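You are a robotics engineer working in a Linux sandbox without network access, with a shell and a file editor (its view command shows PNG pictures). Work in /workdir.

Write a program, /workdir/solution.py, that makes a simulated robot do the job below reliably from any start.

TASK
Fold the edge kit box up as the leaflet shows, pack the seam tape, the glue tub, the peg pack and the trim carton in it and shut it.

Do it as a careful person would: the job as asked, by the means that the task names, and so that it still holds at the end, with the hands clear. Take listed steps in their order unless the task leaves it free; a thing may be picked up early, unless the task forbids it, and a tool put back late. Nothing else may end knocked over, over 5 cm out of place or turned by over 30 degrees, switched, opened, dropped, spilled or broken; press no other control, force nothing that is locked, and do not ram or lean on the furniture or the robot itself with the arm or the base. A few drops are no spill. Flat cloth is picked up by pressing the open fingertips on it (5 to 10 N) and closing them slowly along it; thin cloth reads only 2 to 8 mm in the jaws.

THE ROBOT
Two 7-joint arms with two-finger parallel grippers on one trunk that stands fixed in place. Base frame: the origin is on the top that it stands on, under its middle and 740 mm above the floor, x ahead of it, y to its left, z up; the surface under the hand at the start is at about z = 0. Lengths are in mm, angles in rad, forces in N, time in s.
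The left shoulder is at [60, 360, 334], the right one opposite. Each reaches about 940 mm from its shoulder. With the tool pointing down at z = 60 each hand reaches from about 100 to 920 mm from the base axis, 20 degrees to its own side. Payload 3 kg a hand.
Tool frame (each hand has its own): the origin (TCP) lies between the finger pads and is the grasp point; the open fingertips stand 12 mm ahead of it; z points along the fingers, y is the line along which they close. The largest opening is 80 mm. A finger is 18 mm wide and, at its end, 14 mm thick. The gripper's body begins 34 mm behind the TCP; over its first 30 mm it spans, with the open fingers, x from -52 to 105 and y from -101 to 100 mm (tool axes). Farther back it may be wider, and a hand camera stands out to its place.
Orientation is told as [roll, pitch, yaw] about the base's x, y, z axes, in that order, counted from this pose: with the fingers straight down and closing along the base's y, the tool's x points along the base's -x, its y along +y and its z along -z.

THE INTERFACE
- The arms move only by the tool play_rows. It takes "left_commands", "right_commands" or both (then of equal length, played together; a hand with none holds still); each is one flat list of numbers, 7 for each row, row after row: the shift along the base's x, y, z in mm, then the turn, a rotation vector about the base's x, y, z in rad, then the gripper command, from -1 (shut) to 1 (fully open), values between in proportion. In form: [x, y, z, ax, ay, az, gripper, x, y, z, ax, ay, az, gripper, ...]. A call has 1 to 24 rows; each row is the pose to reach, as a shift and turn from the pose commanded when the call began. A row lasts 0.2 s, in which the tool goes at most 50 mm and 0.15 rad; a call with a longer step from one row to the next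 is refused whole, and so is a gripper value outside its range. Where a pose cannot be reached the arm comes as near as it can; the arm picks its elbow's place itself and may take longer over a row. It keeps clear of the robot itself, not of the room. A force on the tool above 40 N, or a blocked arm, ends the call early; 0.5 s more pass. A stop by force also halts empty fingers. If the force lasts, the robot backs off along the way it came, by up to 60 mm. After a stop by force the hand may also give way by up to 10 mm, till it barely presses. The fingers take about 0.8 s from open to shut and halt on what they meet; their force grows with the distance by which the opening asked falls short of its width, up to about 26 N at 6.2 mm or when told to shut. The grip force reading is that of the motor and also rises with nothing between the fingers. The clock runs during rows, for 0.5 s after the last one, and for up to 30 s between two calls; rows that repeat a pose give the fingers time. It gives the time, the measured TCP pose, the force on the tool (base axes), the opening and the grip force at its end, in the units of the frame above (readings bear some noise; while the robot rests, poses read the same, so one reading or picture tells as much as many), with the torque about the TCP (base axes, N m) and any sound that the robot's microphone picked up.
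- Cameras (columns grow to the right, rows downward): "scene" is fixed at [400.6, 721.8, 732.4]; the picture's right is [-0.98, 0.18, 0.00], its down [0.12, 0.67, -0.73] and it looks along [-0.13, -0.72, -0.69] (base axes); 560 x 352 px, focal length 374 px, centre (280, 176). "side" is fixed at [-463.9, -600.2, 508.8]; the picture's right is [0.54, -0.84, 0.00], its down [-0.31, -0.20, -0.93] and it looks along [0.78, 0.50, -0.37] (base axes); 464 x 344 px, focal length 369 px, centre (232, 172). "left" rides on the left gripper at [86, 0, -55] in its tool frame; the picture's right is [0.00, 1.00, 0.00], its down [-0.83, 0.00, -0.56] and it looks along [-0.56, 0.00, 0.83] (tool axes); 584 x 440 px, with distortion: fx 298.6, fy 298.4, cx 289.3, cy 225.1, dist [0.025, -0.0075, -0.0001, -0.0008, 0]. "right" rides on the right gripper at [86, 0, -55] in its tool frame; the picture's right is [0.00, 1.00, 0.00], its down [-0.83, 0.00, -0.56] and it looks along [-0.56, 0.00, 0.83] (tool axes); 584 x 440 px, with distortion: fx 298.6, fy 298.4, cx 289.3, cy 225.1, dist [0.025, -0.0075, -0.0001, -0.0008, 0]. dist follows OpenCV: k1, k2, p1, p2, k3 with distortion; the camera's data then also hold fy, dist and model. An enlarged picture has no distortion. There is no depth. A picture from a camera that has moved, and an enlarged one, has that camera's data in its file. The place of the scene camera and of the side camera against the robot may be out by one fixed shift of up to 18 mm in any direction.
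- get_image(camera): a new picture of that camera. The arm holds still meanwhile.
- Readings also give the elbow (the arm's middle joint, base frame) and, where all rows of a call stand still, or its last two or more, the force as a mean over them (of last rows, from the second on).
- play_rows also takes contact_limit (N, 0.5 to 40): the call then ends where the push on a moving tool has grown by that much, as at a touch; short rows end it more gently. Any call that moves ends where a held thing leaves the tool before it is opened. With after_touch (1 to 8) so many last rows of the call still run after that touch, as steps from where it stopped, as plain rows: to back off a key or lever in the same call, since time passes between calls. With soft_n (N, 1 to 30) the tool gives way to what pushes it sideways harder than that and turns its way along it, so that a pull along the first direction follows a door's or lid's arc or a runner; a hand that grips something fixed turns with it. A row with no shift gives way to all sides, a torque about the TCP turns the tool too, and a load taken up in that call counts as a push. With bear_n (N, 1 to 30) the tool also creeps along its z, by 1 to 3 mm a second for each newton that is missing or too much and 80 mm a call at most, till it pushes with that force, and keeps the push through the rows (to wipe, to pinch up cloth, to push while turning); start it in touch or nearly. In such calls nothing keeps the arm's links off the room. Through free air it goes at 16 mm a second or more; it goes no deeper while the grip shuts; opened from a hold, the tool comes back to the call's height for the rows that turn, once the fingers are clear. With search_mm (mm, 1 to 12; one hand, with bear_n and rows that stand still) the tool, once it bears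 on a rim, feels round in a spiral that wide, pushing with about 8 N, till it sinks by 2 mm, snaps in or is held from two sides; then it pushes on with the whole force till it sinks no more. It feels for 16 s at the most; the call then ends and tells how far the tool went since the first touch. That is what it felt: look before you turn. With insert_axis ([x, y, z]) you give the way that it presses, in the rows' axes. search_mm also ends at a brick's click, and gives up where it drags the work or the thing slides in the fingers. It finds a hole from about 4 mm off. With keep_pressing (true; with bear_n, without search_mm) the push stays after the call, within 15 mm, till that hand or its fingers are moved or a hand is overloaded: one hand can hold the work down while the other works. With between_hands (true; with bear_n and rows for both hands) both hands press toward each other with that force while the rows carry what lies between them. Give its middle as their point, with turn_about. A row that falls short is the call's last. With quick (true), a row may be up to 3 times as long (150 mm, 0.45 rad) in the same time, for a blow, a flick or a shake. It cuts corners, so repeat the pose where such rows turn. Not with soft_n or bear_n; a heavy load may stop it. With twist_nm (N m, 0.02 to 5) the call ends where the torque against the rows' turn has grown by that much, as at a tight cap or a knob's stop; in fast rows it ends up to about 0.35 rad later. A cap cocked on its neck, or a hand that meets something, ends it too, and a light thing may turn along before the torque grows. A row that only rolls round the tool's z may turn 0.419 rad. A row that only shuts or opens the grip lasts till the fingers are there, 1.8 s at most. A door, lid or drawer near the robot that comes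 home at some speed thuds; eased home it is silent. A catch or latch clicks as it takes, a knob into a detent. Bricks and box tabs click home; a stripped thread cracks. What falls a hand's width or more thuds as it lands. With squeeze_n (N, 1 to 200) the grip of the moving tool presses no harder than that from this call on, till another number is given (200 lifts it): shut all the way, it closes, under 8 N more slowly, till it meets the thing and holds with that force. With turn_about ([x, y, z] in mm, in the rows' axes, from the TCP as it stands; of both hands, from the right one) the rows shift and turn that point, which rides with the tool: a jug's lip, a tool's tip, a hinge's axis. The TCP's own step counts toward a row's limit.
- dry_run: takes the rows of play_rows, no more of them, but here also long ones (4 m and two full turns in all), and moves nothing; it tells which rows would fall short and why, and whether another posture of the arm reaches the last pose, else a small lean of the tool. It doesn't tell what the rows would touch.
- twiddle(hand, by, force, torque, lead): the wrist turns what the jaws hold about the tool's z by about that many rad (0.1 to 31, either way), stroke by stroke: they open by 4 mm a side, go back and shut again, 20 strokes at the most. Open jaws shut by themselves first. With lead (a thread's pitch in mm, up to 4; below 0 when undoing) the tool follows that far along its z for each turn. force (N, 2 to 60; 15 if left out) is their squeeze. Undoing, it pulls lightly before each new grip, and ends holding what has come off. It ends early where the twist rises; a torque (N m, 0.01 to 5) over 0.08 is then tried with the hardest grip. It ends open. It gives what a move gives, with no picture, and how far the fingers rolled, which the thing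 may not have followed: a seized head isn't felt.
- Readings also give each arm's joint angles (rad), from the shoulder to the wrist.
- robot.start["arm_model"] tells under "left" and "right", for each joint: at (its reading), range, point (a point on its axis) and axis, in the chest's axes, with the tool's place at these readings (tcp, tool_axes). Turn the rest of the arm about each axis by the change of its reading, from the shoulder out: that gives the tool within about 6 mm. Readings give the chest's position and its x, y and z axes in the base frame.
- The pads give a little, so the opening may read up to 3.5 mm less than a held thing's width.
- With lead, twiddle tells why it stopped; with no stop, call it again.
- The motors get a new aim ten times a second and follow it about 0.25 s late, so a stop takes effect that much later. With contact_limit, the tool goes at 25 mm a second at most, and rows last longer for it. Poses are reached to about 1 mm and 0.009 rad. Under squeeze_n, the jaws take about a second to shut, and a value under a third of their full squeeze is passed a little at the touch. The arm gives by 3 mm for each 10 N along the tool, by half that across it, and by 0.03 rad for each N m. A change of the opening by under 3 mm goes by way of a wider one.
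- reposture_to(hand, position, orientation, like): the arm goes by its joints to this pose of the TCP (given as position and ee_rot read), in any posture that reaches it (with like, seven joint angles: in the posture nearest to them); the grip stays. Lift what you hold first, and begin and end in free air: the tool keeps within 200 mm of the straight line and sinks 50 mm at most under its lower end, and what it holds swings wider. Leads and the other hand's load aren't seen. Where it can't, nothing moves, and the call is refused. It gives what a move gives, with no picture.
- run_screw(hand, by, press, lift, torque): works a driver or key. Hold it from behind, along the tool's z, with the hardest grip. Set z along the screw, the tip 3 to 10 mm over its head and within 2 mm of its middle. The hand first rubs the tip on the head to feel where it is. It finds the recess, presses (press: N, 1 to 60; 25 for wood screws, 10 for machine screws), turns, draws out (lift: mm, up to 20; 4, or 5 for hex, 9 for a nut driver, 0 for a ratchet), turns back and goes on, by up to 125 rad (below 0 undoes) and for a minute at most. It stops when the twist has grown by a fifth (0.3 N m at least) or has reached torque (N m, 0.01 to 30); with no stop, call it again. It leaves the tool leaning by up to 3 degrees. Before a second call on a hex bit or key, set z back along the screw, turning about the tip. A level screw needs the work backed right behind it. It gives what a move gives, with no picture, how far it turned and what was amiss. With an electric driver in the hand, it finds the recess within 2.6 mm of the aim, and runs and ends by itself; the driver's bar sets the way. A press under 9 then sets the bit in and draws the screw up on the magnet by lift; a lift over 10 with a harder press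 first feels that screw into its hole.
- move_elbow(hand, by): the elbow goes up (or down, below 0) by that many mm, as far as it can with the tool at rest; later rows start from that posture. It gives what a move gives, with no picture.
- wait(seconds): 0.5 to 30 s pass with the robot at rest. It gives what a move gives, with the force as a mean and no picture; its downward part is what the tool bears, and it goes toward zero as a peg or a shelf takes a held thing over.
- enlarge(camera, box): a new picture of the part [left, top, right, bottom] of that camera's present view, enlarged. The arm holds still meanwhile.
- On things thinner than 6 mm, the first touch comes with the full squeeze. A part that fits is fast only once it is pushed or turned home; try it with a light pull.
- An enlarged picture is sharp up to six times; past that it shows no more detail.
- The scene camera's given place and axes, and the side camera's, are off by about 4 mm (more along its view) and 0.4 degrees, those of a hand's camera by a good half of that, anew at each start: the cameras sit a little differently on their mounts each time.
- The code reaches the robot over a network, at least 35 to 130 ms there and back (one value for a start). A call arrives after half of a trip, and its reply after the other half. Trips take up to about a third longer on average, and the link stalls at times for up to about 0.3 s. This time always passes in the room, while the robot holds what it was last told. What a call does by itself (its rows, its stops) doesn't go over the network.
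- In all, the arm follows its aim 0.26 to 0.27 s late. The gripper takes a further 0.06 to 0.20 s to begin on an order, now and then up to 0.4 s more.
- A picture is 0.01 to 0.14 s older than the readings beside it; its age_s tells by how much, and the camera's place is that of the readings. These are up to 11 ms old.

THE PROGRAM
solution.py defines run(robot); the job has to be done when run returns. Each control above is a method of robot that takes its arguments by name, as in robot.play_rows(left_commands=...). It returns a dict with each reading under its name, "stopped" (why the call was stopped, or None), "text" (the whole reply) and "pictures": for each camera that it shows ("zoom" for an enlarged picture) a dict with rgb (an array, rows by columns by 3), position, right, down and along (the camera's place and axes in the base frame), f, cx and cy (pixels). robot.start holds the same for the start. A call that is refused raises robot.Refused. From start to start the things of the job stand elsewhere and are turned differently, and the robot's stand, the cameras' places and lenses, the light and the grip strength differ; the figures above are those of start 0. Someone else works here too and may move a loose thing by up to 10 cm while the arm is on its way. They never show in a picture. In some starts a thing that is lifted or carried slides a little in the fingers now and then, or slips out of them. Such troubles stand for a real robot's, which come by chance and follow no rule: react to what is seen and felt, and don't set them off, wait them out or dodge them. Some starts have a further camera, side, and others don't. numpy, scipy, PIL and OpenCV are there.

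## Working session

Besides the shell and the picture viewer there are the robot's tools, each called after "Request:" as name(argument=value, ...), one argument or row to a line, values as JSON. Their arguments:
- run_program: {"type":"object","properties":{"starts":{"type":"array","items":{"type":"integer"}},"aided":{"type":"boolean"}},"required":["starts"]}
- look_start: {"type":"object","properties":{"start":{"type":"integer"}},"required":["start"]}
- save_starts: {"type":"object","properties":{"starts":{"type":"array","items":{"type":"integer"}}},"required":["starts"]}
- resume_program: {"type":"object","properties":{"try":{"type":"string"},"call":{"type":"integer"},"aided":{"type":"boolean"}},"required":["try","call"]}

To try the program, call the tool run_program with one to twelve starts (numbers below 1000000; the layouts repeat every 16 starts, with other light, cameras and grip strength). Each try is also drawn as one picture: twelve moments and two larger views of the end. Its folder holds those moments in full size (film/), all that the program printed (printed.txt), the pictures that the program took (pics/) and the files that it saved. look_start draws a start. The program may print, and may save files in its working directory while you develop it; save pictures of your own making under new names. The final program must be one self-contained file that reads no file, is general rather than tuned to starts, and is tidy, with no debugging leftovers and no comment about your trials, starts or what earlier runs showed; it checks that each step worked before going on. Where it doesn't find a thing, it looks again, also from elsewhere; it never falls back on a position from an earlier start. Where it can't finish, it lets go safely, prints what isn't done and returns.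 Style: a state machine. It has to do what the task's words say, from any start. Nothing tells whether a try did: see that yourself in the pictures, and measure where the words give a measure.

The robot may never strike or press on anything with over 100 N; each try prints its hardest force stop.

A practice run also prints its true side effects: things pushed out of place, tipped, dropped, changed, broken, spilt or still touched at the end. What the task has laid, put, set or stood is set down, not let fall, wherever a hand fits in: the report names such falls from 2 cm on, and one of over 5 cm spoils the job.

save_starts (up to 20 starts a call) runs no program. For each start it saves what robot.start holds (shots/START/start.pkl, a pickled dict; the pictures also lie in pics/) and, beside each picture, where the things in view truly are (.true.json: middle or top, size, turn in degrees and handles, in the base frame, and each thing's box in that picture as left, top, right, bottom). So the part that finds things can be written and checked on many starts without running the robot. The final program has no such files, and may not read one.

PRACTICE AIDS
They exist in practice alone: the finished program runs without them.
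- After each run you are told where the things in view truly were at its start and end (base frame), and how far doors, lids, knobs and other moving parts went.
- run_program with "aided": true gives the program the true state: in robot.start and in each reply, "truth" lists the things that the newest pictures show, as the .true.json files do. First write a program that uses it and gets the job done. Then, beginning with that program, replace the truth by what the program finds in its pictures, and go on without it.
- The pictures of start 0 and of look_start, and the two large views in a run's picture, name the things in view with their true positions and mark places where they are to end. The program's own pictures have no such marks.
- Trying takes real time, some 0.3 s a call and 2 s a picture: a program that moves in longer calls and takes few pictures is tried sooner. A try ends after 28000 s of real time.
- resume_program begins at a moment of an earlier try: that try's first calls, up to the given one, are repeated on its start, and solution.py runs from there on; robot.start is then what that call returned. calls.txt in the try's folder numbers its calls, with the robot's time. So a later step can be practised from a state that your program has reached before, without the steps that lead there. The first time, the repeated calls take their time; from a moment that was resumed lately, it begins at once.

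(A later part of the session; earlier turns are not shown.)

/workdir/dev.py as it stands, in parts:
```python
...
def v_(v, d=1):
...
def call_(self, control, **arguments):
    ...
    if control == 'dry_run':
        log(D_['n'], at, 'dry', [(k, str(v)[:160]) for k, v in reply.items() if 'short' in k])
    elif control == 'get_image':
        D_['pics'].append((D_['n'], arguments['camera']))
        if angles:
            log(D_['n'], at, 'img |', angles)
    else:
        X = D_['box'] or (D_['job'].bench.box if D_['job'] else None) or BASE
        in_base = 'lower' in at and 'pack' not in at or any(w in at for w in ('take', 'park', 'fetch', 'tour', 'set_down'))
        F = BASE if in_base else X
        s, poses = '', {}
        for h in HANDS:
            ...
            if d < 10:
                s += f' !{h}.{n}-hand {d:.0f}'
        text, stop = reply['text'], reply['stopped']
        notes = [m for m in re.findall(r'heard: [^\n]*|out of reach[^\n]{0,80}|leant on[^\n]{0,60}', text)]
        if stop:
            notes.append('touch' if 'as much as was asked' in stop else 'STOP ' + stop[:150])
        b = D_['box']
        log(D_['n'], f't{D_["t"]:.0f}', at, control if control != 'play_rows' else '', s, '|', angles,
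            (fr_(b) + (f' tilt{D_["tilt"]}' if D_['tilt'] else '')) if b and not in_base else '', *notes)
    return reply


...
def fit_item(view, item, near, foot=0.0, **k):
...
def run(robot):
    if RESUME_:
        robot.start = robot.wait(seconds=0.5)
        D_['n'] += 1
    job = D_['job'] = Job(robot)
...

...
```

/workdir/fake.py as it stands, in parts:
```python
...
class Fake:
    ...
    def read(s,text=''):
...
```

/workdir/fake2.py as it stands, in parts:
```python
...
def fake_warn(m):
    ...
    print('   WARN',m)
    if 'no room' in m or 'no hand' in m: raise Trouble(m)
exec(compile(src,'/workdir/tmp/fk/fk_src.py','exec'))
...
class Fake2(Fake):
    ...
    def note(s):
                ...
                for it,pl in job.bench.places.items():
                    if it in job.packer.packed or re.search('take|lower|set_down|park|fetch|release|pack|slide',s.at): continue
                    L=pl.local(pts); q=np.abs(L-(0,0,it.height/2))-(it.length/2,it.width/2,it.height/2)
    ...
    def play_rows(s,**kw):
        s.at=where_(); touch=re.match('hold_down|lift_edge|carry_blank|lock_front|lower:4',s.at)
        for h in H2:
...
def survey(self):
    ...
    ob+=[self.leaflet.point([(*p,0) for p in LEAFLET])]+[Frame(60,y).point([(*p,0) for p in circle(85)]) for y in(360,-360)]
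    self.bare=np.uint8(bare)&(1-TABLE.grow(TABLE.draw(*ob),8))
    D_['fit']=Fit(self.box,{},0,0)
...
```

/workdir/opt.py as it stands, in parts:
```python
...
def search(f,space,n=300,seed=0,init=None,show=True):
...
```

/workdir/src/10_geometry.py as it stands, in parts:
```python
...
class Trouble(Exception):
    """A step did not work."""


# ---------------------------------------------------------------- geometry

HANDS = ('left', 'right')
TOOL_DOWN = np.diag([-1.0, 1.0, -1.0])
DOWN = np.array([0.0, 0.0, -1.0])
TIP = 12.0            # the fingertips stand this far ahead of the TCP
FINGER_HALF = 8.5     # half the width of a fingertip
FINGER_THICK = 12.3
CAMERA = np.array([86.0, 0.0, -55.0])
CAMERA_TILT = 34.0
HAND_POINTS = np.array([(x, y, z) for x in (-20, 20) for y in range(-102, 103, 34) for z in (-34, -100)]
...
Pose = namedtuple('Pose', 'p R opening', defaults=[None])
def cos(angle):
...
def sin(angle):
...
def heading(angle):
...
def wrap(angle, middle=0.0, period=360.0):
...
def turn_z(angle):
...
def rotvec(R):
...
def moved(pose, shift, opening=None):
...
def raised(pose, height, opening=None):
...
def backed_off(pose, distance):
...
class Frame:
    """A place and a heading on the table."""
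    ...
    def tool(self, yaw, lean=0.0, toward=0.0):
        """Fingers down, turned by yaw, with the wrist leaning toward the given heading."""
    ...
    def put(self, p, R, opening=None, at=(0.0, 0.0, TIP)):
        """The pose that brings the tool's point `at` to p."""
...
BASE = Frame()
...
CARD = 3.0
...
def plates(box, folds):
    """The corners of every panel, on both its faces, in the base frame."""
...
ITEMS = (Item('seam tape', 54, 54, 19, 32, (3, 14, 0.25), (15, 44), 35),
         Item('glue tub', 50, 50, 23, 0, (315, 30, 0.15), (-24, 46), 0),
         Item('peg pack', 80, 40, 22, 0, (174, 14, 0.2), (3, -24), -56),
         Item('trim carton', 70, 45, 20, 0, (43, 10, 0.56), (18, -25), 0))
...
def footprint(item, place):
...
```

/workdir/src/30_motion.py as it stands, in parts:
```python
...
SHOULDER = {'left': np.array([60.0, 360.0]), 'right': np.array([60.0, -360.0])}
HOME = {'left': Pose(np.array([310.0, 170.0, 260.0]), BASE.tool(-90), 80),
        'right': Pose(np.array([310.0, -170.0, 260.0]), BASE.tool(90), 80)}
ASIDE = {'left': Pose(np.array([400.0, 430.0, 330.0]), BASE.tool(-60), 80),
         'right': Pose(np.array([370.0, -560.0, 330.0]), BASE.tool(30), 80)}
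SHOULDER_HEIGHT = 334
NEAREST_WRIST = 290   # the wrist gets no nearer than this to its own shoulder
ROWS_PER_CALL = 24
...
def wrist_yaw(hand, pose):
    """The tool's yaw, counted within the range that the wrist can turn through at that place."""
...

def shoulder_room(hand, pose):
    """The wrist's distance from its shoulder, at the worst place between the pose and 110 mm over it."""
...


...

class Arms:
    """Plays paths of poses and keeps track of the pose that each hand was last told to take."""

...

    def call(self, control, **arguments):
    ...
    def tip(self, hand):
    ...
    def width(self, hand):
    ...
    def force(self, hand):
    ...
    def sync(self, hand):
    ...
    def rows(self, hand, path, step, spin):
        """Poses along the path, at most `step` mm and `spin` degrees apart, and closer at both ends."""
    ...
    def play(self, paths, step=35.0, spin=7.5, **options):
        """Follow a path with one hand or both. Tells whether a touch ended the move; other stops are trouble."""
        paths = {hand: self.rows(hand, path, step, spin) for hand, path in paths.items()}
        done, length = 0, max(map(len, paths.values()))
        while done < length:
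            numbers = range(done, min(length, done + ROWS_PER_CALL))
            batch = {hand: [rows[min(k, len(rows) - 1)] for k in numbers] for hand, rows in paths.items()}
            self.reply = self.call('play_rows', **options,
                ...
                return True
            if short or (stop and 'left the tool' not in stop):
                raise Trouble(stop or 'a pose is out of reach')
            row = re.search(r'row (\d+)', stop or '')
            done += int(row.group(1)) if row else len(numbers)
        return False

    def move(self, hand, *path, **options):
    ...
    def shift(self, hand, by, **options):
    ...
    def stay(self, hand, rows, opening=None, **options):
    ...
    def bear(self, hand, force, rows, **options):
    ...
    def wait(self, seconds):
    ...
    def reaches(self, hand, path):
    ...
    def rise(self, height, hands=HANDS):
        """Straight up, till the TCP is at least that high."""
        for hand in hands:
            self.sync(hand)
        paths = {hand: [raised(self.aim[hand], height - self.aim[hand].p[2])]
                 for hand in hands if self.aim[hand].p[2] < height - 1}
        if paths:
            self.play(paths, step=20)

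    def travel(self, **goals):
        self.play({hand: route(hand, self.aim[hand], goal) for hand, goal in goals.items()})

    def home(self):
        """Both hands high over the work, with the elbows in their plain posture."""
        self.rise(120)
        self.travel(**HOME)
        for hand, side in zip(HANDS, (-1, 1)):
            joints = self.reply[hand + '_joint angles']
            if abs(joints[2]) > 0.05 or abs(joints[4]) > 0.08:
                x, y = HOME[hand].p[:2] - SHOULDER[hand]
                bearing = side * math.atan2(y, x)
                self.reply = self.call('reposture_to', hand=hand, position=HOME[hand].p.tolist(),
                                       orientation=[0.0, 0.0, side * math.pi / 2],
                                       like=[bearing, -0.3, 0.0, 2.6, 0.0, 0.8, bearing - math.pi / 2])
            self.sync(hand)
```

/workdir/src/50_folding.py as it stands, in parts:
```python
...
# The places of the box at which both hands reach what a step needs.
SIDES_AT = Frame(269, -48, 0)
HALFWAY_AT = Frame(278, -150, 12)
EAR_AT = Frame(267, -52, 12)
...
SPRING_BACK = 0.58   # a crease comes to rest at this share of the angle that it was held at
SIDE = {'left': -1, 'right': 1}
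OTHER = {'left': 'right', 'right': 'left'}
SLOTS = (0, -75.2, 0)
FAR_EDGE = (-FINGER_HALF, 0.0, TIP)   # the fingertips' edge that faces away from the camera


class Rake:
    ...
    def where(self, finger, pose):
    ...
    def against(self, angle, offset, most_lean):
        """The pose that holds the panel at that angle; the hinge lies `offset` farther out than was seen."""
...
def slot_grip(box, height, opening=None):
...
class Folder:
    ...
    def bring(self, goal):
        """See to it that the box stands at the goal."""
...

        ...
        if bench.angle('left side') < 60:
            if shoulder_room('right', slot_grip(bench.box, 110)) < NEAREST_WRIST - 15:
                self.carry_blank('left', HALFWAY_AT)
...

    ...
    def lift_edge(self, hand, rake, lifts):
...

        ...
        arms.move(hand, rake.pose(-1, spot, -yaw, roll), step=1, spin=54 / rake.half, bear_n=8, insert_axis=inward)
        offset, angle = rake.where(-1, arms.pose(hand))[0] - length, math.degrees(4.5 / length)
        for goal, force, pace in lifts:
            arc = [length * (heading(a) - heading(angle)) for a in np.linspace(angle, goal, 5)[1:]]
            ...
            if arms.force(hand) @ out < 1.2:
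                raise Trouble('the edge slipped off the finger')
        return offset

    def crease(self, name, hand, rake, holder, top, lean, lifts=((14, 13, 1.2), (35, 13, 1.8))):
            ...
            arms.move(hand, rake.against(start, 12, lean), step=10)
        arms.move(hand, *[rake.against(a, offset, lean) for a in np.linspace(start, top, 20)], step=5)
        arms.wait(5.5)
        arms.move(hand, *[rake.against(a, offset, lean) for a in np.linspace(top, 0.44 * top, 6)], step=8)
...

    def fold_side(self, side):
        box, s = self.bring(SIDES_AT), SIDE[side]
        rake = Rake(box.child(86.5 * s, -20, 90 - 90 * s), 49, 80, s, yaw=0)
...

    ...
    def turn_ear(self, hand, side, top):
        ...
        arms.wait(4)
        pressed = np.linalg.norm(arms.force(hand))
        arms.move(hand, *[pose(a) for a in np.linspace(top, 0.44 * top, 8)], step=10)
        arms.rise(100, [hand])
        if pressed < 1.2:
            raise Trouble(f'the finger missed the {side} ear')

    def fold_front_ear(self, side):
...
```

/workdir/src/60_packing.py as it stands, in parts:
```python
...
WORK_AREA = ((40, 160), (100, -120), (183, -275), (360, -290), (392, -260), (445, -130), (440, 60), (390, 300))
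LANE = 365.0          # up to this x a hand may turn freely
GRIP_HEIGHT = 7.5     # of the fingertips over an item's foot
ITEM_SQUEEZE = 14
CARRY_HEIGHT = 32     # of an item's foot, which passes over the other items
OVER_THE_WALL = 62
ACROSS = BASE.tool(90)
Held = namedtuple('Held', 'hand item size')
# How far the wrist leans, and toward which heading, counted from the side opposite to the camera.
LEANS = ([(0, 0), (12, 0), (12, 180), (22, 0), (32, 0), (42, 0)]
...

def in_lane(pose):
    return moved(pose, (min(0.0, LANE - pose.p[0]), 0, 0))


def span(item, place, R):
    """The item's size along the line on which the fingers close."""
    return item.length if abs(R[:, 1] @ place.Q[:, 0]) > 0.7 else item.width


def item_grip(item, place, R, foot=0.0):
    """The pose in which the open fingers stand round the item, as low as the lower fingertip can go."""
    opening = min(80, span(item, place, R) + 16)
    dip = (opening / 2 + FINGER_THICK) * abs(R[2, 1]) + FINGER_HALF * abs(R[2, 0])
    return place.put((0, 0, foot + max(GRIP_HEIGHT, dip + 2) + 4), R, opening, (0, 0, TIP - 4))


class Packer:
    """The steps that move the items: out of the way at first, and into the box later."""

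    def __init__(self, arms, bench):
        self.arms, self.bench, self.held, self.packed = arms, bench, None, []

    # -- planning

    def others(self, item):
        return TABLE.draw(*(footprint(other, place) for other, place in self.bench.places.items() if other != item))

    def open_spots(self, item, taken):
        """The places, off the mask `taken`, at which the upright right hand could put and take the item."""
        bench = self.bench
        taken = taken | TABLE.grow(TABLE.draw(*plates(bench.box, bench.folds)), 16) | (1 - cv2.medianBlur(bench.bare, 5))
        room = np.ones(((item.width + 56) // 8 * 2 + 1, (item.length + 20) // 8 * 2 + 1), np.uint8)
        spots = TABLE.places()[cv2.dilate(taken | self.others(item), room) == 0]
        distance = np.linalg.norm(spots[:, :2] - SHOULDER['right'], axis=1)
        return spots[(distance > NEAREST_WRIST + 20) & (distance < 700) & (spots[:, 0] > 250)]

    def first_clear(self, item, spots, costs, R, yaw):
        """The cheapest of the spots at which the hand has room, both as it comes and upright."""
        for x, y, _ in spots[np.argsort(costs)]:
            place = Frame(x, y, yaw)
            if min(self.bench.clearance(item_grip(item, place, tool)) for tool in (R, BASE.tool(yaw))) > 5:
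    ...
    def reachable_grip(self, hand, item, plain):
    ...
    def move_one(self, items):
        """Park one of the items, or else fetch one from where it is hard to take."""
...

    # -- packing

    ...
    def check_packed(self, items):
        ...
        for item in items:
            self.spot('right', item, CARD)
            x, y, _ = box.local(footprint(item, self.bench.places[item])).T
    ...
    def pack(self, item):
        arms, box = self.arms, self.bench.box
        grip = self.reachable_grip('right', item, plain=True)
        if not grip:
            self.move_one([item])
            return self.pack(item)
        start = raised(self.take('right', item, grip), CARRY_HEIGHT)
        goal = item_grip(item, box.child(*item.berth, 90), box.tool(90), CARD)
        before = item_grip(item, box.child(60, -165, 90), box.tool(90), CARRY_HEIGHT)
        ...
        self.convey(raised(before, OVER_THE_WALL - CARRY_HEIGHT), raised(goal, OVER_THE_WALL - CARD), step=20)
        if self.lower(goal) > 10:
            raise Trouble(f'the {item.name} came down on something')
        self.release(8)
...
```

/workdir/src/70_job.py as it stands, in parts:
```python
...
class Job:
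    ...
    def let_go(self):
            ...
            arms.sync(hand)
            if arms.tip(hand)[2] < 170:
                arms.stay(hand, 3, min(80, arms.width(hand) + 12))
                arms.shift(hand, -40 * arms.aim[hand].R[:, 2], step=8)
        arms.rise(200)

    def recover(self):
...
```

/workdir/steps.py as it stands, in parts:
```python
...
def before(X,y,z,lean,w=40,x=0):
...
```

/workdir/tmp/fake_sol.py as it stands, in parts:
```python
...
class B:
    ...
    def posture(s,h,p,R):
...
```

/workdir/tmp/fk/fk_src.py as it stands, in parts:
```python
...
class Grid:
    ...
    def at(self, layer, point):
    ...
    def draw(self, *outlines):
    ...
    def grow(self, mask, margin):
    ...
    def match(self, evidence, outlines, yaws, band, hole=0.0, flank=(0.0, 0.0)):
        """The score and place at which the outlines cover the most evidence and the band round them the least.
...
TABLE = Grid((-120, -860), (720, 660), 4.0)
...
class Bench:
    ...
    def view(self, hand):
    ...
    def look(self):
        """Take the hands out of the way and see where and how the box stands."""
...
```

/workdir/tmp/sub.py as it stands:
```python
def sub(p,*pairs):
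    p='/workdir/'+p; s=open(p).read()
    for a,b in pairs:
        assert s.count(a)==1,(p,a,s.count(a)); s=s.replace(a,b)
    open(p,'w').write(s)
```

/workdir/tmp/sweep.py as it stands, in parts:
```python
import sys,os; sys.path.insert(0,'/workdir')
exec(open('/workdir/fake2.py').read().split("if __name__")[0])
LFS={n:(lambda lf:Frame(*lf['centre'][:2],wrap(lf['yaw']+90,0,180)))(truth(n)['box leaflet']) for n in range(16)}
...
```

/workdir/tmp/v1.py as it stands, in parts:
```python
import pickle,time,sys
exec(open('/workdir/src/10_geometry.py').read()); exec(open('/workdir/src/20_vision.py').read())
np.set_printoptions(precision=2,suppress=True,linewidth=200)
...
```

View /workdir/tmp/v.png

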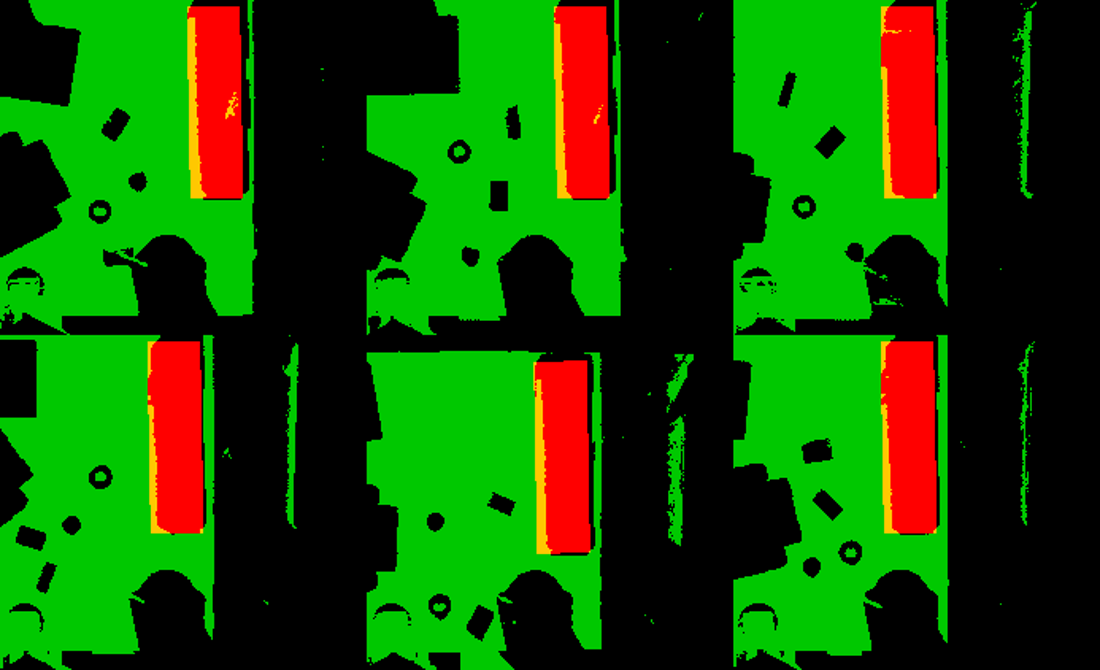

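```bash
cd /workdir && cp -r src tmp/src_061 && cat > tmp/ed1.py <<'E'
exec(open('/workdir/tmp/sub.py').read())
sub('src/10_geometry.py',
('''    """A step did not work."""
''','''    """A step did not work."""


class OutOfReach(Trouble):
    """An arm did not get to a pose."""
'''),
('''FINGER_THICK = 12.3
''','''FINGER_THICK = 12.3
FAR_EDGE = (-FINGER_HALF, 0.0, TIP)   # the fingertips' edge that faces away from the camera
'''))
s=open('/workdir/src/30_motion.py').read()
a=s.index('def shoulder_room'); b=s.index('class Arms')
s=s[:a]+'''def wrist_place(hand, pose):
    return backed_off(pose, 215).p - (*SHOULDER[hand], SHOULDER_HEIGHT)


def shoulder_room(hand, *poses):
    """By how much the wrist, in the worst of the poses, is farther from its shoulder than it has to be."""
    return min(np.linalg.norm(wrist_place(hand, pose)) for pose in poses) - NEAREST_WRIST


def kept_off(hand, pose, room):
    """The pose, moved straight away from the shoulder if the wrist has less room than that."""
    x, y, z = wrist_place(hand, pose)
    lack = math.sqrt(max(0.0, (NEAREST_WRIST + room) ** 2 - z * z)) / math.hypot(x, y) - 1
    return moved(pose, max(0.0, lack) * np.array([x, y, 0.0]))


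def route(hand, start, goal):
    """The way from one pose to another that leads round the shoulder and turns the wrist round its free side."""
    def features(pose):
        yaw = wrist_yaw(hand, pose)
        return [*pose.p, *rotvec(pose.R @ BASE.tool(yaw).T), yaw, min(15.0, shoulder_room(hand, pose))]

    way = [kept_off(hand, Pose(f[:3], Rotation.from_rotvec(f[3:6]).as_matrix() @ BASE.tool(f[6])), f[7])
           for f in np.linspace(features(start), features(goal), 7)[1:-1]]
    return [raised(pose, 0, goal.opening) for pose in way] + [goal]


def same(a, b):
    return np.linalg.norm(a.p - b.p) < 3 and np.linalg.norm(a.R - b.R) < 0.03 and b.opening in (None, a.opening)


'''+s[b:]
open('/workdir/src/30_motion.py','w').write(s)
sub('src/30_motion.py',
('''        done, length = 0, max(map(len, paths.values()))
        while done < length:
            numbers = range(done, min(length, done + ROWS_PER_CALL))
''','''        length = max(map(len, paths.values()))
        for done in range(0, length, ROWS_PER_CALL):
            numbers = range(done, min(length, done + ROWS_PER_CALL))
'''),
('''            if short or (stop and 'left the tool' not in stop):
                raise Trouble(stop or 'a pose is out of reach')
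            row = re.search(r'row (\\d+)', stop or '')
            done += int(row.group(1)) if row else len(numbers)
        return False
''','''            if stop and 'left the tool' not in stop:
                raise Trouble(stop)
            if short:
                raise OutOfReach('a pose is out of reach')
            if stop:
                row = re.search(r'row (\\d+)', stop)
                done += int(row.group(1)) - 1 if row else len(numbers)
                rest = {hand: rows[done:] or rows[-1:] for hand, rows in paths.items()}
                return self.play(rest, step, spin, **options)
        return False
'''),
('''        """Straight up, till the TCP is at least that high."""
        for hand in hands:
            self.sync(hand)
        paths = {hand: [raised(self.aim[hand], height - self.aim[hand].p[2])]
                 for hand in hands if self.aim[hand].p[2] < height - 1}
        if paths:
''','''        """Up, till the TCP is at least that high."""
        paths = {}
        for hand in hands:
            self.sync(hand)
            lack = height - self.aim[hand].p[2]
            if lack > 1:
                paths[hand] = [kept_off(hand, raised(self.aim[hand], lack * k / 3), 0) for k in (1, 2, 3)]
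        if paths:
'''),
('''        self.play({hand: route(hand, self.aim[hand], goal) for hand, goal in goals.items()})

    def home(self):
        """Both hands high over the work, with the elbows in their plain posture."""
        self.rise(120)
        self.travel(**HOME)
        for hand, side in zip(HANDS, (-1, 1)):
            joints = self.reply[hand + '_joint angles']
            if abs(joints[2]) > 0.05 or abs(joints[4]) > 0.08:
                x, y = HOME[hand].p[:2] - SHOULDER[hand]
                bearing = side * math.atan2(y, x)
                self.reply = self.call('reposture_to', hand=hand, position=HOME[hand].p.tolist(),
                                       orientation=[0.0, 0.0, side * math.pi / 2],
                                       like=[bearing, -0.3, 0.0, 2.6, 0.0, 0.8, bearing - math.pi / 2])
            self.sync(hand)
''','''        paths = {hand: route(hand, self.aim[hand], goal) for hand, goal in goals.items() if not same(self.aim[hand], goal)}
        if paths:
            self.play(paths)

    def home(self, hands=HANDS):
        """The hands high over the work, with the elbows in their plain posture."""
        try:
            self.rise(120, hands)
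            self.travel(**{hand: HOME[hand] for hand in hands})
        except OutOfReach:
            print('An arm has to change its posture on the way home.')
        for hand in hands:
            joints = self.reply[hand + '_joint angles']
            if abs(joints[2]) > 0.05 or abs(joints[4]) > 0.08 or not same(self.aim[hand], HOME[hand]):
                x, y = HOME[hand].p[:2] - SHOULDER[hand]
                bearing = SIDE[hand] * math.atan2(y, x)
                self.reply = self.call('reposture_to', hand=hand, position=HOME[hand].p.tolist(),
                                       orientation=[0.0, 0.0, SIDE[hand] * math.pi / 2],
                                       like=[bearing, -0.3, 0.0, 2.6, 0.0, 0.8, bearing - math.pi / 2])
            self.sync(hand)
'''))
sub('src/10_geometry.py',("HANDS = ('left', 'right')\n","HANDS = ('left', 'right')\nSIDE = {'left': -1, 'right': 1}\nOTHER = {'left': 'right', 'right': 'left'}\n"))
sub('src/50_folding.py',
("SIDE = {'left': -1, 'right': 1}\nOTHER = {'left': 'right', 'right': 'left'}\n",""),
("FAR_EDGE = (-FINGER_HALF, 0.0, TIP)   # the fingertips' edge that faces away from the camera\n",""),
("SIDES_AT = Frame(269, -48, 0)\n","SIDE_AT = {'left': Frame(292, -25, 3), 'right': Frame(264, -48, 0)}\n"),
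("self.bring(SIDES_AT)","self.bring(SIDE_AT[side])"),
("shoulder_room('right', slot_grip(bench.box, 110)) < NEAREST_WRIST - 15","shoulder_room('right', slot_grip(bench.box, 110)) < -15"),
('''        offset, angle = rake.where(-1, arms.pose(hand))[0] - length, math.degrees(4.5 / length)
''','''        angle = math.degrees(4.5 / length)
'''),
('''                raise Trouble('the edge slipped off the finger')
        return offset
''','''                raise Trouble('the edge slipped off the finger')
        return rake.where(-1, arms.pose(hand))[0] - length * cos(angle - 2) - CARD / 2 * sin(angle)
'''),
('''        arms.move(hand, *[rake.against(a, offset, lean) for a in np.linspace(start, top, 20)], step=5)
''','''        if arms.move(hand, *[rake.against(a, offset, lean) for a in np.linspace(start, top, 20)], step=5, contact_limit=16):
            raise Trouble(f'the {name} does not give way')
'''),
('''        pressed = np.linalg.norm(arms.force(hand))
''',''),
('''        if pressed < 1.2:
            raise Trouble(f'the finger missed the {side} ear')
''',''))
sub('src/70_job.py',
('''            if arms.tip(hand)[2] < 170:
                arms.stay(hand, 3, min(80, arms.width(hand) + 12))
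                arms.shift(hand, -40 * arms.aim[hand].R[:, 2], step=8)
''','''            if arms.tip(hand)[2] < 170:
                if arms.aim[hand].opening == 0 and arms.width(hand) > 0.8:
                    arms.stay(hand, 3, min(80, arms.width(hand) + 20))
                arms.move(hand, kept_off(hand, backed_off(arms.aim[hand], 40), 0), step=8)
'''))
s=open('/workdir/src/60_packing.py').read()
a=s.index('# How far the wrist leans'); b=s.index('    # -- packing')
s=s[:a].replace("Held = namedtuple('Held', 'hand item size')\n","")+'''

def in_lane(pose):
    return moved(pose, (min(0.0, LANE - pose.p[0]), 0, 0))


def item_grip(item, place, R, foot=0.0):
    """The pose in which the open fingers stand round the item."""
    return place.put((0, 0, foot + GRIP_HEIGHT), R, item.width + 16)


def item_press(item, place, R):
    """The pose in which the edges of both fingertips stand on the item's top."""
    return place.put((0, 0, item.height), R, max(14, item.hole - 4), FAR_EDGE)


class Packer:
    """The steps in which the right hand moves the items: out of the way at first, and into the box later."""

    def __init__(self, arms, bench):
        self.arms, self.bench, self.held, self.packed = arms, bench, None, []

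    # -- planning

    def others(self, item):
        return TABLE.draw(*(footprint(other, place) for other, place in self.bench.places.items() if other != item))

    def fixtures(self):
        """The mask of the box and of all that is not seen to be bare table."""
        return TABLE.draw(*plates(self.bench.box, self.bench.folds)) | (1 - cv2.medianBlur(self.bench.bare, 5))

    def open_spots(self, item, taken):
        """The places, off the mask `taken`, with room round them for the item and the fingers."""
        room = np.ones(((item.width + 56) // 8 * 2 + 1, (item.length + 20) // 8 * 2 + 1), np.uint8)
        spots = TABLE.places()[cv2.dilate(taken | TABLE.grow(self.fixtures(), 20) | self.others(item), room) == 0]
        distance = np.linalg.norm(spots[:, :2] - SHOULDER['right'], axis=1)
        return spots[(distance > NEAREST_WRIST + 20) & (distance < 700) & (spots[:, 0] > 250)]

    def has_room(self, pose):
        """By how much the hand keeps off everything tall, and its wrist off its shoulder, there and just before."""
        poses = pose, backed_off(pose, HOVER)
        return min(shoulder_room('right', *poses), *map(self.bench.clearance, poses))

    def usable_yaws(self, place, yaws):
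        x, y = place.o[:2] - SHOULDER['right']
        return [yaw for yaw in yaws if abs(wrap(yaw - math.degrees(math.atan2(y, x)) - 45)) < 150]

    def grips(self, item, place):
        """The upright grips that could take the item from that place, the best first."""
        room, options = cv2.distanceTransform(1 - self.others(item), cv2.DIST_L2, 5) * TABLE.cell, []
        for yaw in self.usable_yaws(place, place.yaw + np.arange(0, 360, 15 if item.round else 180)):
            grip = item_grip(item, place, BASE.tool(yaw))
            tips = [place.o[:2] + side * (item.width / 2 + 14) * heading(yaw + 90) for side in (-1, 1)]
            gap = min(self.has_room(grip), *(TABLE.at(room, tip) - 9 for tip in tips))
            if gap > 0:
                options.append((0.04 * abs(wrap(yaw - 90)) - 2 * min(gap, 10), grip))
        return [grip for _, grip in sorted(options, key=lambda option: option[0])]

    def presses(self, item, place):
        """The poses, leaning if need be, in which the fingertips could stand on the item, the best first."""
        options = []
        for yaw in self.usable_yaws(place, range(-180, 180, 15)):
            for lean in (12, 22, 30, 36, 42):
                press = item_press(item, place, BASE.tool(yaw, lean, yaw))
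                gap = self.has_room(press)
                if gap > 0:
                    options.append((lean + 0.1 * abs(yaw) - 2 * min(gap, 20), press))
        return [press for _, press in sorted(options, key=lambda option: option[0])]

    def parking_spot(self, item):
        spots = self.open_spots(item, TABLE.draw(WORK_AREA))
        for x, y, _ in spots[np.argsort(spots @ (0.6, 1, 0))]:
            if self.has_room(item_grip(item, Frame(x, y, 90), ACROSS)) > 5:
                return Frame(x, y, 90)
        raise Trouble(f'there is no room for the {item.name}')

    def drag_goal(self, item):
        """The nearest spot to which the way along the table is free and at which the item is easy to grip."""
        origin, others = self.bench.places[item], self.others(item)
        spots, walls = self.open_spots(item, TABLE.grow(others, 25)), others | self.fixtures()
        walls &= 1 - TABLE.grow(TABLE.draw(footprint(item, origin)), 4)
        for x, y, _ in spots[np.argsort(np.linalg.norm(spots - origin.o, axis=1))][:3000:2]:
            place = Frame(x, y, origin.yaw)
            swept = TABLE.draw(np.vstack([footprint(item, origin), footprint(item, place)]))
            if not (swept & walls).any() and self.grips(item, place):
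                return place
        return None

    def is_parked(self, item):
        place = self.bench.places[item]
        in_the_way = TABLE.grow(TABLE.draw(WORK_AREA), 16) & TABLE.draw(footprint(item, place))
        return not in_the_way.any() and bool(self.grips(item, place))

    def approach(self, pose):
        """The way to where the hand looks at the item before it goes down to that pose."""
        hover = backed_off(pose, HOVER)
        gate = raised(moved(hover, (np.clip(hover.p[0], 240, LANE) - hover.p[0], 0, 0)), 60)
        return route('right', self.arms.aim['right'], kept_off('right', gate, 15)) + [hover]

    def first_reachable(self, poses, shift=np.zeros(3)):
        for pose in poses[:12]:
            if self.arms.reaches('right', self.approach(pose) + [pose, moved(pose, shift)]):
                return pose
        return None

    # -- taking and setting down

    def spot(self, item, foot=0.0):
        """Find the item in the hand's picture, about where it is thought to be. Tells whether it lay there."""
        known = self.bench.places[item]
        score, place = fit_item(self.bench.view('right'), item, known, foot)
        if score < (0.5 if foot else 0.85):
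            raise Trouble(f'the {item.name} is not where it was')
        place = Frame(*place.o[:2], known.yaw + (0 if item.round else wrap(place.yaw - known.yaw, 0, 180)))
        self.bench.places[item] = place
        return np.linalg.norm(place.o - known.o) < 15 and abs(place.yaw - known.yaw) < 15

    def come_over(self, item, pose):
        self.arms.move('right', *self.approach(pose))
        if not self.spot(item):
            raise Trouble(f'the {item.name} has been moved')
        return self.bench.places[item]

    def check_held(self):
        item = self.held
        if not item.width - 6 < self.arms.width('right') < item.width + 3:
            self.held = None
            raise Trouble(f'the {item.name} is not between the fingers')

    def take(self, item, grip):
        """Grip the item and lift it."""
        arms, known = self.arms, self.bench.places[item]
        place = self.come_over(item, grip)
        grip = item_grip(item, place, turn_z(place.yaw - known.yaw) @ grip.R)
        arms.move('right', raised(grip, item.height + 5))
        if arms.move('right', grip, contact_limit=4, step=4):
            raise Trouble(f'a finger came down on something beside the {item.name}')
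        arms.stay('right', 2, 0, squeeze_n=ITEM_SQUEEZE)
        self.held = item
        self.check_held()
        self.convey(raised(grip, CARRY_HEIGHT), step=10)

    def convey(self, *path, step=25):
        self.arms.move('right', *[raised(pose, 0, 0) for pose in path], step=step)
        self.check_held()

    def lower(self, grip):
        """Lower the held item till it bears on something. Tells whether that was about at the pose `grip`."""
        if not self.arms.move('right', raised(grip, 8, 0), contact_limit=3, step=5):
            self.arms.move('right', raised(grip, -6, 0), contact_limit=2, step=1.5)
        return self.arms.pose('right').p[2] - grip.p[2] < 14

    def release(self, play):
        self.arms.stay('right', 3, self.held.width + play)
        self.held = None

    def leave(self, item, place, pose):
        """Draw the hand back from the item and see that it lies at that place."""
        self.bench.places[item] = place
        self.arms.move('right', raised(pose, 28), backed_off(pose, HOVER), step=20)
        self.spot(item)
        self.arms.move('right', kept_off('right', raised(in_lane(self.arms.aim['right']), 70), 10))

    def put_aside(self):
        """Set down whatever the hand still holds, where it is."""
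        if self.held:
            self.arms.sync('right')
            self.arms.shift('right', (self.arms.tip('right')[2] - GRIP_HEIGHT + 3) * DOWN, contact_limit=2.5, step=3)
            self.release(8)

    # -- clearing the table

    def park(self, item):
        """Carry the held item to a free spot outside the work area and set it down."""
        while True:
            place = self.parking_spot(item)
            goal = item_grip(item, place, ACROSS)
            start, end = self.arms.aim['right'], raised(goal, CARRY_HEIGHT)
            self.convey(in_lane(start), *route('right', in_lane(start), in_lane(end)), end)
            if self.lower(goal):
                self.release(16)
                return self.leave(item, place, goal)
            self.convey(end, step=10)
            self.bench.bare &= 1 - TABLE.draw(footprint(item, place))

    def drag(self, item, press, goal):
        """Draw the item along the table under the fingertips."""
        arms = self.arms
        press = item_press(item, self.come_over(item, press), press.R)
        arms.move('right', raised(press, 22), raised(press, 8))
        if not arms.move('right', raised(press, -5), contact_limit=2, step=2):
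            raise Trouble(f'the fingers find no {item.name} to press on')
        arms.bear('right', 4, 3)
        arms.shift('right', goal.o - self.bench.places[item].o, step=10, bear_n=4, insert_axis=DOWN.tolist())
        self.leave(item, goal, item_press(item, goal, press.R))
        arms.home(['right'])

    def take_one(self, items):
        """Take up one of the items, which is first drawn to a better place if none can be gripped where it lies."""
        places = self.bench.places
        self.arms.travel(left=ASIDE['left'])
        for _ in range(3):
            for item in items:
                grip = self.first_reachable(self.grips(item, places[item]), -CARRY_HEIGHT * DOWN)
                if grip:
                    self.take(item, grip)
                    return item
            for item in items:
                goal = self.drag_goal(item)
                press = goal and self.first_reachable(self.presses(item, places[item]), goal.o - places[item].o)
                if press:
                    self.drag(item, press, goal)
                    break
        raise Trouble('the hand does not get at the ' + ' or the '.join(item.name for item in items))

    def clear_table(self):
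        for _ in range(2 * len(ITEMS)):
            in_the_way = [item for item in ITEMS if not self.is_parked(item)]
            if not in_the_way:
                return self.bench.look()
            self.park(self.take_one(in_the_way))
        raise Trouble('the table is not clear')

'''+s[b:]
s=s.replace("ITEM_SQUEEZE = 14\n","HOVER = 110           # from this far back the hand looks at an item\nITEM_SQUEEZE = 14\n").replace("self.spot('right', item, CARD)","self.spot(item, CARD)")
open('/workdir/src/60_packing.py','w').write(s)
sub('src/60_packing.py',
('''        grip = self.reachable_grip('right', item, plain=True)
        if not grip:
            self.move_one([item])
            return self.pack(item)
        start = raised(self.take('right', item, grip), CARRY_HEIGHT)
''','''        self.take_one([item])
        start = arms.aim['right']
'''),
("        if self.lower(goal) > 10:\n","        if not self.lower(goal):\n"))
sub('dev.py',
("('take', 'park', 'fetch', 'tour', 'set_down')","('take', 'park', 'drag', 'tour', 'leave', 'come_over')"),
("        text, stop = reply['text'], reply['stopped']\n","""        text, stop = reply['text'], reply['stopped']
        for h in HANDS:
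            q = np.array(reply[h + '_joint angles'])
            lo, hi = np.array(self.robot.start['arm_model'][h]['range']).T if 'arm_model' in self.robot.start else (-9, 9)
            if (np.minimum(q - lo, hi - q) < 0.03).any() or 'out of reach' in text:
                s += f' q{h[0]}' + v_(q, 2)
"""),
("        robot.start = robot.wait(seconds=0.5)\n","        robot.start = {**robot.start, **robot.wait(seconds=0.5)}\n"))
sub('fake2.py',("'take|lower|set_down|park|fetch|release|pack|slide'","'take|lower|leave|park|drag|release|pack|slide|convey'"),
("touch=re.match('hold_down|lift_edge|carry_blank|lock_front|lower:4',s.at)","touch=re.match('hold_down|lift_edge|carry_blank|lock_front|lower:3|drag',s.at)"),
("'no room' in m or 'no hand' in m","'no room' in m or 'does not get at' in m"),
("TABLE.grow(TABLE.draw(*ob),8)","TABLE.draw(*ob)"))
E
python3 tmp/ed1.py && ./build.sh && (STOP="fold up the left side" timeout 550 python3 fake2.py 0 1 2 3 4 5 6 7 > tmp/a.txt 2>&1 & STOP="fold up the left side" timeout 550 python3 fake2.py 8 9 10 11 12 13 14 15 > tmp/b.txt 2>&1; wait; cat tmp/a.txt tmp/b.txt | cut -c1-170); nproc
```

```text
1539 solution.py
## layout 0
~^^^^^^^^^^^^
  File "/workdir/tmp/fk/fk_src.py", line 1392, in take_one
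    self.take(item, grip)
    ~~~~~~~~~^^^^^^^^^^^^
  File "/workdir/tmp/fk/fk_src.py", line 1327, in take
    self.convey(raised(grip, CARRY_HEIGHT), step=10)
    ~~~~~~~~~~~^^^^^^^^^^^^^^^^^^^^^^^^^^^^^^^^^^^^^
  File "/workdir/tmp/fk/fk_src.py", line 1331, in convey
    self.check_held()
    ~~~~~~~~~~~~~~~^^
  File "/workdir/tmp/fk/fk_src.py", line 1312, in check_held
    if not item.width - 6 < self.arms.width('right') < item.width + 3:
           ^^^^^^^^^^
AttributeError: 'NoneType' object has no attribute 'width'

   t 37 seam tape(191.0,-189.0,0.0) glue tub(266.0,-281.0,0.0) peg pack(83.0,-235.0,-88.0) trim carton(406.0,-227.0,-32.0)
## layout 1
~^^^^^^^^^^^^
  File "/workdir/tmp/fk/fk_src.py", line 1392, in take_one
    self.take(item, grip)
    ~~~~~~~~~^^^^^^^^^^^^
  File "/workdir/tmp/fk/fk_src.py", line 1327, in take
    self.convey(raised(grip, CARRY_HEIGHT), step=10)
    ~~~~~~~~~~~^^^^^^^^^^^^^^^^^^^^^^^^^^^^^^^^^^^^^
  File "/workdir/tmp/fk/fk_src.py", line 1331, in convey
    self.check_held()
    ~~~~~~~~~~~~~~~^^
  File "/workdir/tmp/fk/fk_src.py", line 1312, in check_held
    if not item.width - 6 < self.arms.width('right') < item.width + 3:
           ^^^^^^^^^^
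AttributeError: 'NoneType' object has no attribute 'width'

   t 61 seam tape(356.0,-584.0,0.0) glue tub(141.0,-576.0,0.0) peg pack(412.0,-487.0,-45.0) trim carton(255.0,-629.0,-80.0)
## layout 2
~^^^^^^^^^^^^
  File "/workdir/tmp/fk/fk_src.py", line 1392, in take_one
    self.take(item, grip)
    ~~~~~~~~~^^^^^^^^^^^^
  File "/workdir/tmp/fk/fk_src.py", line 1327, in take
    self.convey(raised(grip, CARRY_HEIGHT), step=10)
    ~~~~~~~~~~~^^^^^^^^^^^^^^^^^^^^^^^^^^^^^^^^^^^^^
  File "/workdir/tmp/fk/fk_src.py", line 1331, in convey
    self.check_held()
    ~~~~~~~~~~~~~~~^^
  File "/workdir/tmp/fk/fk_src.py", line 1312, in check_held
    if not item.width - 6 < self.arms.width('right') < item.width + 3:
           ^^^^^^^^^^
AttributeError: 'NoneType' object has no attribute 'width'

   t 36 seam tape(340.0,-171.0,0.0) glue tub(84.0,-198.0,0.0) peg pack(410.0,-301.0,9.0) trim carton(230.0,-270.0,0.0)
## layout 3
~^^^^^^^^^^^^
  File "/workdir/tmp/fk/fk_src.py", line 1392, in take_one
    self.take(item, grip)
    ~~~~~~~~~^^^^^^^^^^^^
  File "/workdir/tmp/fk/fk_src.py", line 1327, in take
    self.convey(raised(grip, CARRY_HEIGHT), step=10)
    ~~~~~~~~~~~^^^^^^^^^^^^^^^^^^^^^^^^^^^^^^^^^^^^^
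  File "/workdir/tmp/fk/fk_src.py", line 1331, in convey
    self.check_held()
    ~~~~~~~~~~~~~~~^^
  File "/workdir/tmp/fk/fk_src.py", line 1312, in check_held
    if not item.width - 6 < self.arms.width('right') < item.width + 3:
           ^^^^^^^^^^
AttributeError: 'NoneType' object has no attribute 'width'

   t 35 seam tape(400.0,-66.0,0.0) glue tub(193.0,-132.0,0.0) peg pack(88.0,-177.0,-46.0) trim carton(286.0,-130.0,-30.0)
## layout 4
~^^^^^^^^^^^^
  File "/workdir/tmp/fk/fk_src.py", line 1392, in take_one
    self.take(item, grip)
    ~~~~~~~~~^^^^^^^^^^^^
  File "/workdir/tmp/fk/fk_src.py", line 1327, in take
    self.convey(raised(grip, CARRY_HEIGHT), step=10)
    ~~~~~~~~~~~^^^^^^^^^^^^^^^^^^^^^^^^^^^^^^^^^^^^^
  File "/workdir/tmp/fk/fk_src.py", line 1331, in convey
    self.check_held()
    ~~~~~~~~~~~~~~~^^
  File "/workdir/tmp/fk/fk_src.py", line 1312, in check_held
    if not item.width - 6 < self.arms.width('right') < item.width + 3:
           ^^^^^^^^^^
AttributeError: 'NoneType' object has no attribute 'width'

   t 32 seam tape(101.0,-47.0,0.0) glue tub(421.0,-131.0,0.0) peg pack(264.0,-192.0,-54.0) trim carton(110.0,-186.0,-32.0)
## layout 5
~^^^^^^^^^^^^
  File "/workdir/tmp/fk/fk_src.py", line 1392, in take_one
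    self.take(item, grip)
    ~~~~~~~~~^^^^^^^^^^^^
  File "/workdir/tmp/fk/fk_src.py", line 1327, in take
    self.convey(raised(grip, CARRY_HEIGHT), step=10)
    ~~~~~~~~~~~^^^^^^^^^^^^^^^^^^^^^^^^^^^^^^^^^^^^^
  File "/workdir/tmp/fk/fk_src.py", line 1331, in convey
    self.check_held()
    ~~~~~~~~~~~~~~~^^
  File "/workdir/tmp/fk/fk_src.py", line 1312, in check_held
    if not item.width - 6 < self.arms.width('right') < item.width + 3:
           ^^^^^^^^^^
AttributeError: 'NoneType' object has no attribute 'width'

   t 38 seam tape(202.0,-117.0,0.0) glue tub(91.0,-244.0,0.0) peg pack(491.0,-75.0,-17.0) trim carton(363.0,-182.0,-42.0)
## layout 6
~^^^^^^^^^^^^
  File "/workdir/tmp/fk/fk_src.py", line 1392, in take_one
    self.take(item, grip)
    ~~~~~~~~~^^^^^^^^^^^^
  File "/workdir/tmp/fk/fk_src.py", line 1327, in take
    self.convey(raised(grip, CARRY_HEIGHT), step=10)
    ~~~~~~~~~~~^^^^^^^^^^^^^^^^^^^^^^^^^^^^^^^^^^^^^
  File "/workdir/tmp/fk/fk_src.py", line 1331, in convey
    self.check_held()
    ~~~~~~~~~~~~~~~^^
  File "/workdir/tmp/fk/fk_src.py", line 1312, in check_held
    if not item.width - 6 < self.arms.width('right') < item.width + 3:
           ^^^^^^^^^^
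AttributeError: 'NoneType' object has no attribute 'width'

   t 64 seam tape(252.0,-604.0,0.0) glue tub(450.0,-432.0,0.0) peg pack(79.0,-573.0,9.0) trim carton(317.0,-471.0,34.0)
## layout 7
~^^^^^^^^^^^^
  File "/workdir/tmp/fk/fk_src.py", line 1392, in take_one
    self.take(item, grip)
    ~~~~~~~~~^^^^^^^^^^^^
  File "/workdir/tmp/fk/fk_src.py", line 1327, in take
    self.convey(raised(grip, CARRY_HEIGHT), step=10)
    ~~~~~~~~~~~^^^^^^^^^^^^^^^^^^^^^^^^^^^^^^^^^^^^^
  File "/workdir/tmp/fk/fk_src.py", line 1331, in convey
    self.check_held()
    ~~~~~~~~~~~~~~~^^
  File "/workdir/tmp/fk/fk_src.py", line 1312, in check_held
    if not item.width - 6 < self.arms.width('right') < item.width + 3:
           ^^^^^^^^^^
AttributeError: 'NoneType' object has no attribute 'width'

   t 32 seam tape(364.0,-192.0,0.0) glue tub(245.0,-118.0,0.0) peg pack(118.0,-54.0,-21.0) trim carton(212.0,-17.0,72.0)
## layout 8
~^^^^^^^^^^^^
  File "/workdir/tmp/fk/fk_src.py", line 1392, in take_one
    self.take(item, grip)
    ~~~~~~~~~^^^^^^^^^^^^
  File "/workdir/tmp/fk/fk_src.py", line 1327, in take
    self.convey(raised(grip, CARRY_HEIGHT), step=10)
    ~~~~~~~~~~~^^^^^^^^^^^^^^^^^^^^^^^^^^^^^^^^^^^^^
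  File "/workdir/tmp/fk/fk_src.py", line 1331, in convey
    self.check_held()
    ~~~~~~~~~~~~~~~^^
  File "/workdir/tmp/fk/fk_src.py", line 1312, in check_held
    if not item.width - 6 < self.arms.width('right') < item.width + 3:
           ^^^^^^^^^^
AttributeError: 'NoneType' object has no attribute 'width'

   t 51 seam tape(356.0,-264.0,0.0) glue tub(98.0,-51.0,0.0) peg pack(213.0,-150.0,0.0) trim carton(59.0,-200.0,1.0)
## layout 9
~^^^^^^^^^^^^
  File "/workdir/tmp/fk/fk_src.py", line 1392, in take_one
    self.take(item, grip)
    ~~~~~~~~~^^^^^^^^^^^^
  File "/workdir/tmp/fk/fk_src.py", line 1327, in take
    self.convey(raised(grip, CARRY_HEIGHT), step=10)
    ~~~~~~~~~~~^^^^^^^^^^^^^^^^^^^^^^^^^^^^^^^^^^^^^
  File "/workdir/tmp/fk/fk_src.py", line 1331, in convey
    self.check_held()
    ~~~~~~~~~~~~~~~^^
  File "/workdir/tmp/fk/fk_src.py", line 1312, in check_held
    if not item.width - 6 < self.arms.width('right') < item.width + 3:
           ^^^^^^^^^^
AttributeError: 'NoneType' object has no attribute 'width'

   t 31 seam tape(393.0,-189.0,0.0) glue tub(332.0,-286.0,0.0) peg pack(301.0,-153.0,79.0) trim carton(148.0,-3.0,-72.0)
## layout 10
~^^^^^^^^^^^^
  File "/workdir/tmp/fk/fk_src.py", line 1392, in take_one
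    self.take(item, grip)
    ~~~~~~~~~^^^^^^^^^^^^
  File "/workdir/tmp/fk/fk_src.py", line 1327, in take
    self.convey(raised(grip, CARRY_HEIGHT), step=10)
    ~~~~~~~~~~~^^^^^^^^^^^^^^^^^^^^^^^^^^^^^^^^^^^^^
  File "/workdir/tmp/fk/fk_src.py", line 1331, in convey
    self.check_held()
    ~~~~~~~~~~~~~~~^^
  File "/workdir/tmp/fk/fk_src.py", line 1312, in check_held
    if not item.width - 6 < self.arms.width('right') < item.width + 3:
           ^^^^^^^^^^
AttributeError: 'NoneType' object has no attribute 'width'

   t 36 seam tape(43.0,-121.0,0.0) glue tub(254.0,-109.0,0.0) peg pack(298.0,-269.0,67.0) trim carton(3.0,-223.0,-28.0)
## layout 11
~^^^^^^^^^^^^
  File "/workdir/tmp/fk/fk_src.py", line 1392, in take_one
    self.take(item, grip)
    ~~~~~~~~~^^^^^^^^^^^^
  File "/workdir/tmp/fk/fk_src.py", line 1327, in take
    self.convey(raised(grip, CARRY_HEIGHT), step=10)
    ~~~~~~~~~~~^^^^^^^^^^^^^^^^^^^^^^^^^^^^^^^^^^^^^
  File "/workdir/tmp/fk/fk_src.py", line 1331, in convey
    self.check_held()
    ~~~~~~~~~~~~~~~^^
  File "/workdir/tmp/fk/fk_src.py", line 1312, in check_held
    if not item.width - 6 < self.arms.width('right') < item.width + 3:
           ^^^^^^^^^^
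AttributeError: 'NoneType' object has no attribute 'width'

   t 36 seam tape(384.0,-320.0,0.0) glue tub(221.0,-271.0,0.0) peg pack(321.0,-193.0,-77.0) trim carton(433.0,-158.0,79.0)
## layout 12
~^^^^^^^^^^^^
  File "/workdir/tmp/fk/fk_src.py", line 1392, in take_one
    self.take(item, grip)
    ~~~~~~~~~^^^^^^^^^^^^
  File "/workdir/tmp/fk/fk_src.py", line 1327, in take
    self.convey(raised(grip, CARRY_HEIGHT), step=10)
    ~~~~~~~~~~~^^^^^^^^^^^^^^^^^^^^^^^^^^^^^^^^^^^^^
  File "/workdir/tmp/fk/fk_src.py", line 1331, in convey
    self.check_held()
    ~~~~~~~~~~~~~~~^^
  File "/workdir/tmp/fk/fk_src.py", line 1312, in check_held
    if not item.width - 6 < self.arms.width('right') < item.width + 3:
           ^^^^^^^^^^
AttributeError: 'NoneType' object has no attribute 'width'

   t 36 seam tape(296.0,-119.0,0.0) glue tub(201.0,-141.0,0.0) peg pack(296.0,-269.0,31.0) trim carton(390.0,-175.0,9.0)
## layout 13
~^^^^^^^^^^^^
  File "/workdir/tmp/fk/fk_src.py", line 1392, in take_one
    self.take(item, grip)
    ~~~~~~~~~^^^^^^^^^^^^
  File "/workdir/tmp/fk/fk_src.py", line 1327, in take
    self.convey(raised(grip, CARRY_HEIGHT), step=10)
    ~~~~~~~~~~~^^^^^^^^^^^^^^^^^^^^^^^^^^^^^^^^^^^^^
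  File "/workdir/tmp/fk/fk_src.py", line 1331, in convey
    self.check_held()
    ~~~~~~~~~~~~~~~^^
  File "/workdir/tmp/fk/fk_src.py", line 1312, in check_held
    if not item.width - 6 < self.arms.width('right') < item.width + 3:
           ^^^^^^^^^^
AttributeError: 'NoneType' object has no attribute 'width'

   t 36 seam tape(357.0,-331.0,0.0) glue tub(120.0,-241.0,0.0) peg pack(468.0,-205.0,-41.0) trim carton(295.0,-225.0,82.0)
## layout 14
~^^^^^^^^^^^^
  File "/workdir/tmp/fk/fk_src.py", line 1392, in take_one
    self.take(item, grip)
    ~~~~~~~~~^^^^^^^^^^^^
  File "/workdir/tmp/fk/fk_src.py", line 1327, in take
    self.convey(raised(grip, CARRY_HEIGHT), step=10)
    ~~~~~~~~~~~^^^^^^^^^^^^^^^^^^^^^^^^^^^^^^^^^^^^^
  File "/workdir/tmp/fk/fk_src.py", line 1331, in convey
    self.check_held()
    ~~~~~~~~~~~~~~~^^
  File "/workdir/tmp/fk/fk_src.py", line 1312, in check_held
    if not item.width - 6 < self.arms.width('right') < item.width + 3:
           ^^^^^^^^^^
AttributeError: 'NoneType' object has no attribute 'width'

   t 37 seam tape(176.0,-234.0,0.0) glue tub(141.0,-135.0,0.0) peg pack(297.0,-173.0,46.0) trim carton(427.0,-149.0,-81.0)
## layout 15
~^^^^^^^^^^^^
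  File "/workdir/tmp/fk/fk_src.py", line 1392, in take_one
    self.take(item, grip)
    ~~~~~~~~~^^^^^^^^^^^^
  File "/workdir/tmp/fk/fk_src.py", line 1327, in take
    self.convey(raised(grip, CARRY_HEIGHT), step=10)
    ~~~~~~~~~~~^^^^^^^^^^^^^^^^^^^^^^^^^^^^^^^^^^^^^
  File "/workdir/tmp/fk/fk_src.py", line 1331, in convey
    self.check_held()
    ~~~~~~~~~~~~~~~^^
  File "/workdir/tmp/fk/fk_src.py", line 1312, in check_held
    if not item.width - 6 < self.arms.width('right') < item.width + 3:
           ^^^^^^^^^^
AttributeError: 'NoneType' object has no attribute 'width'

   t 32 seam tape(213.0,-56.0,0.0) glue tub(260.0,-336.0,0.0) peg pack(398.0,-298.0,68.0) trim carton(288.0,-187.0,79.0)
2
```

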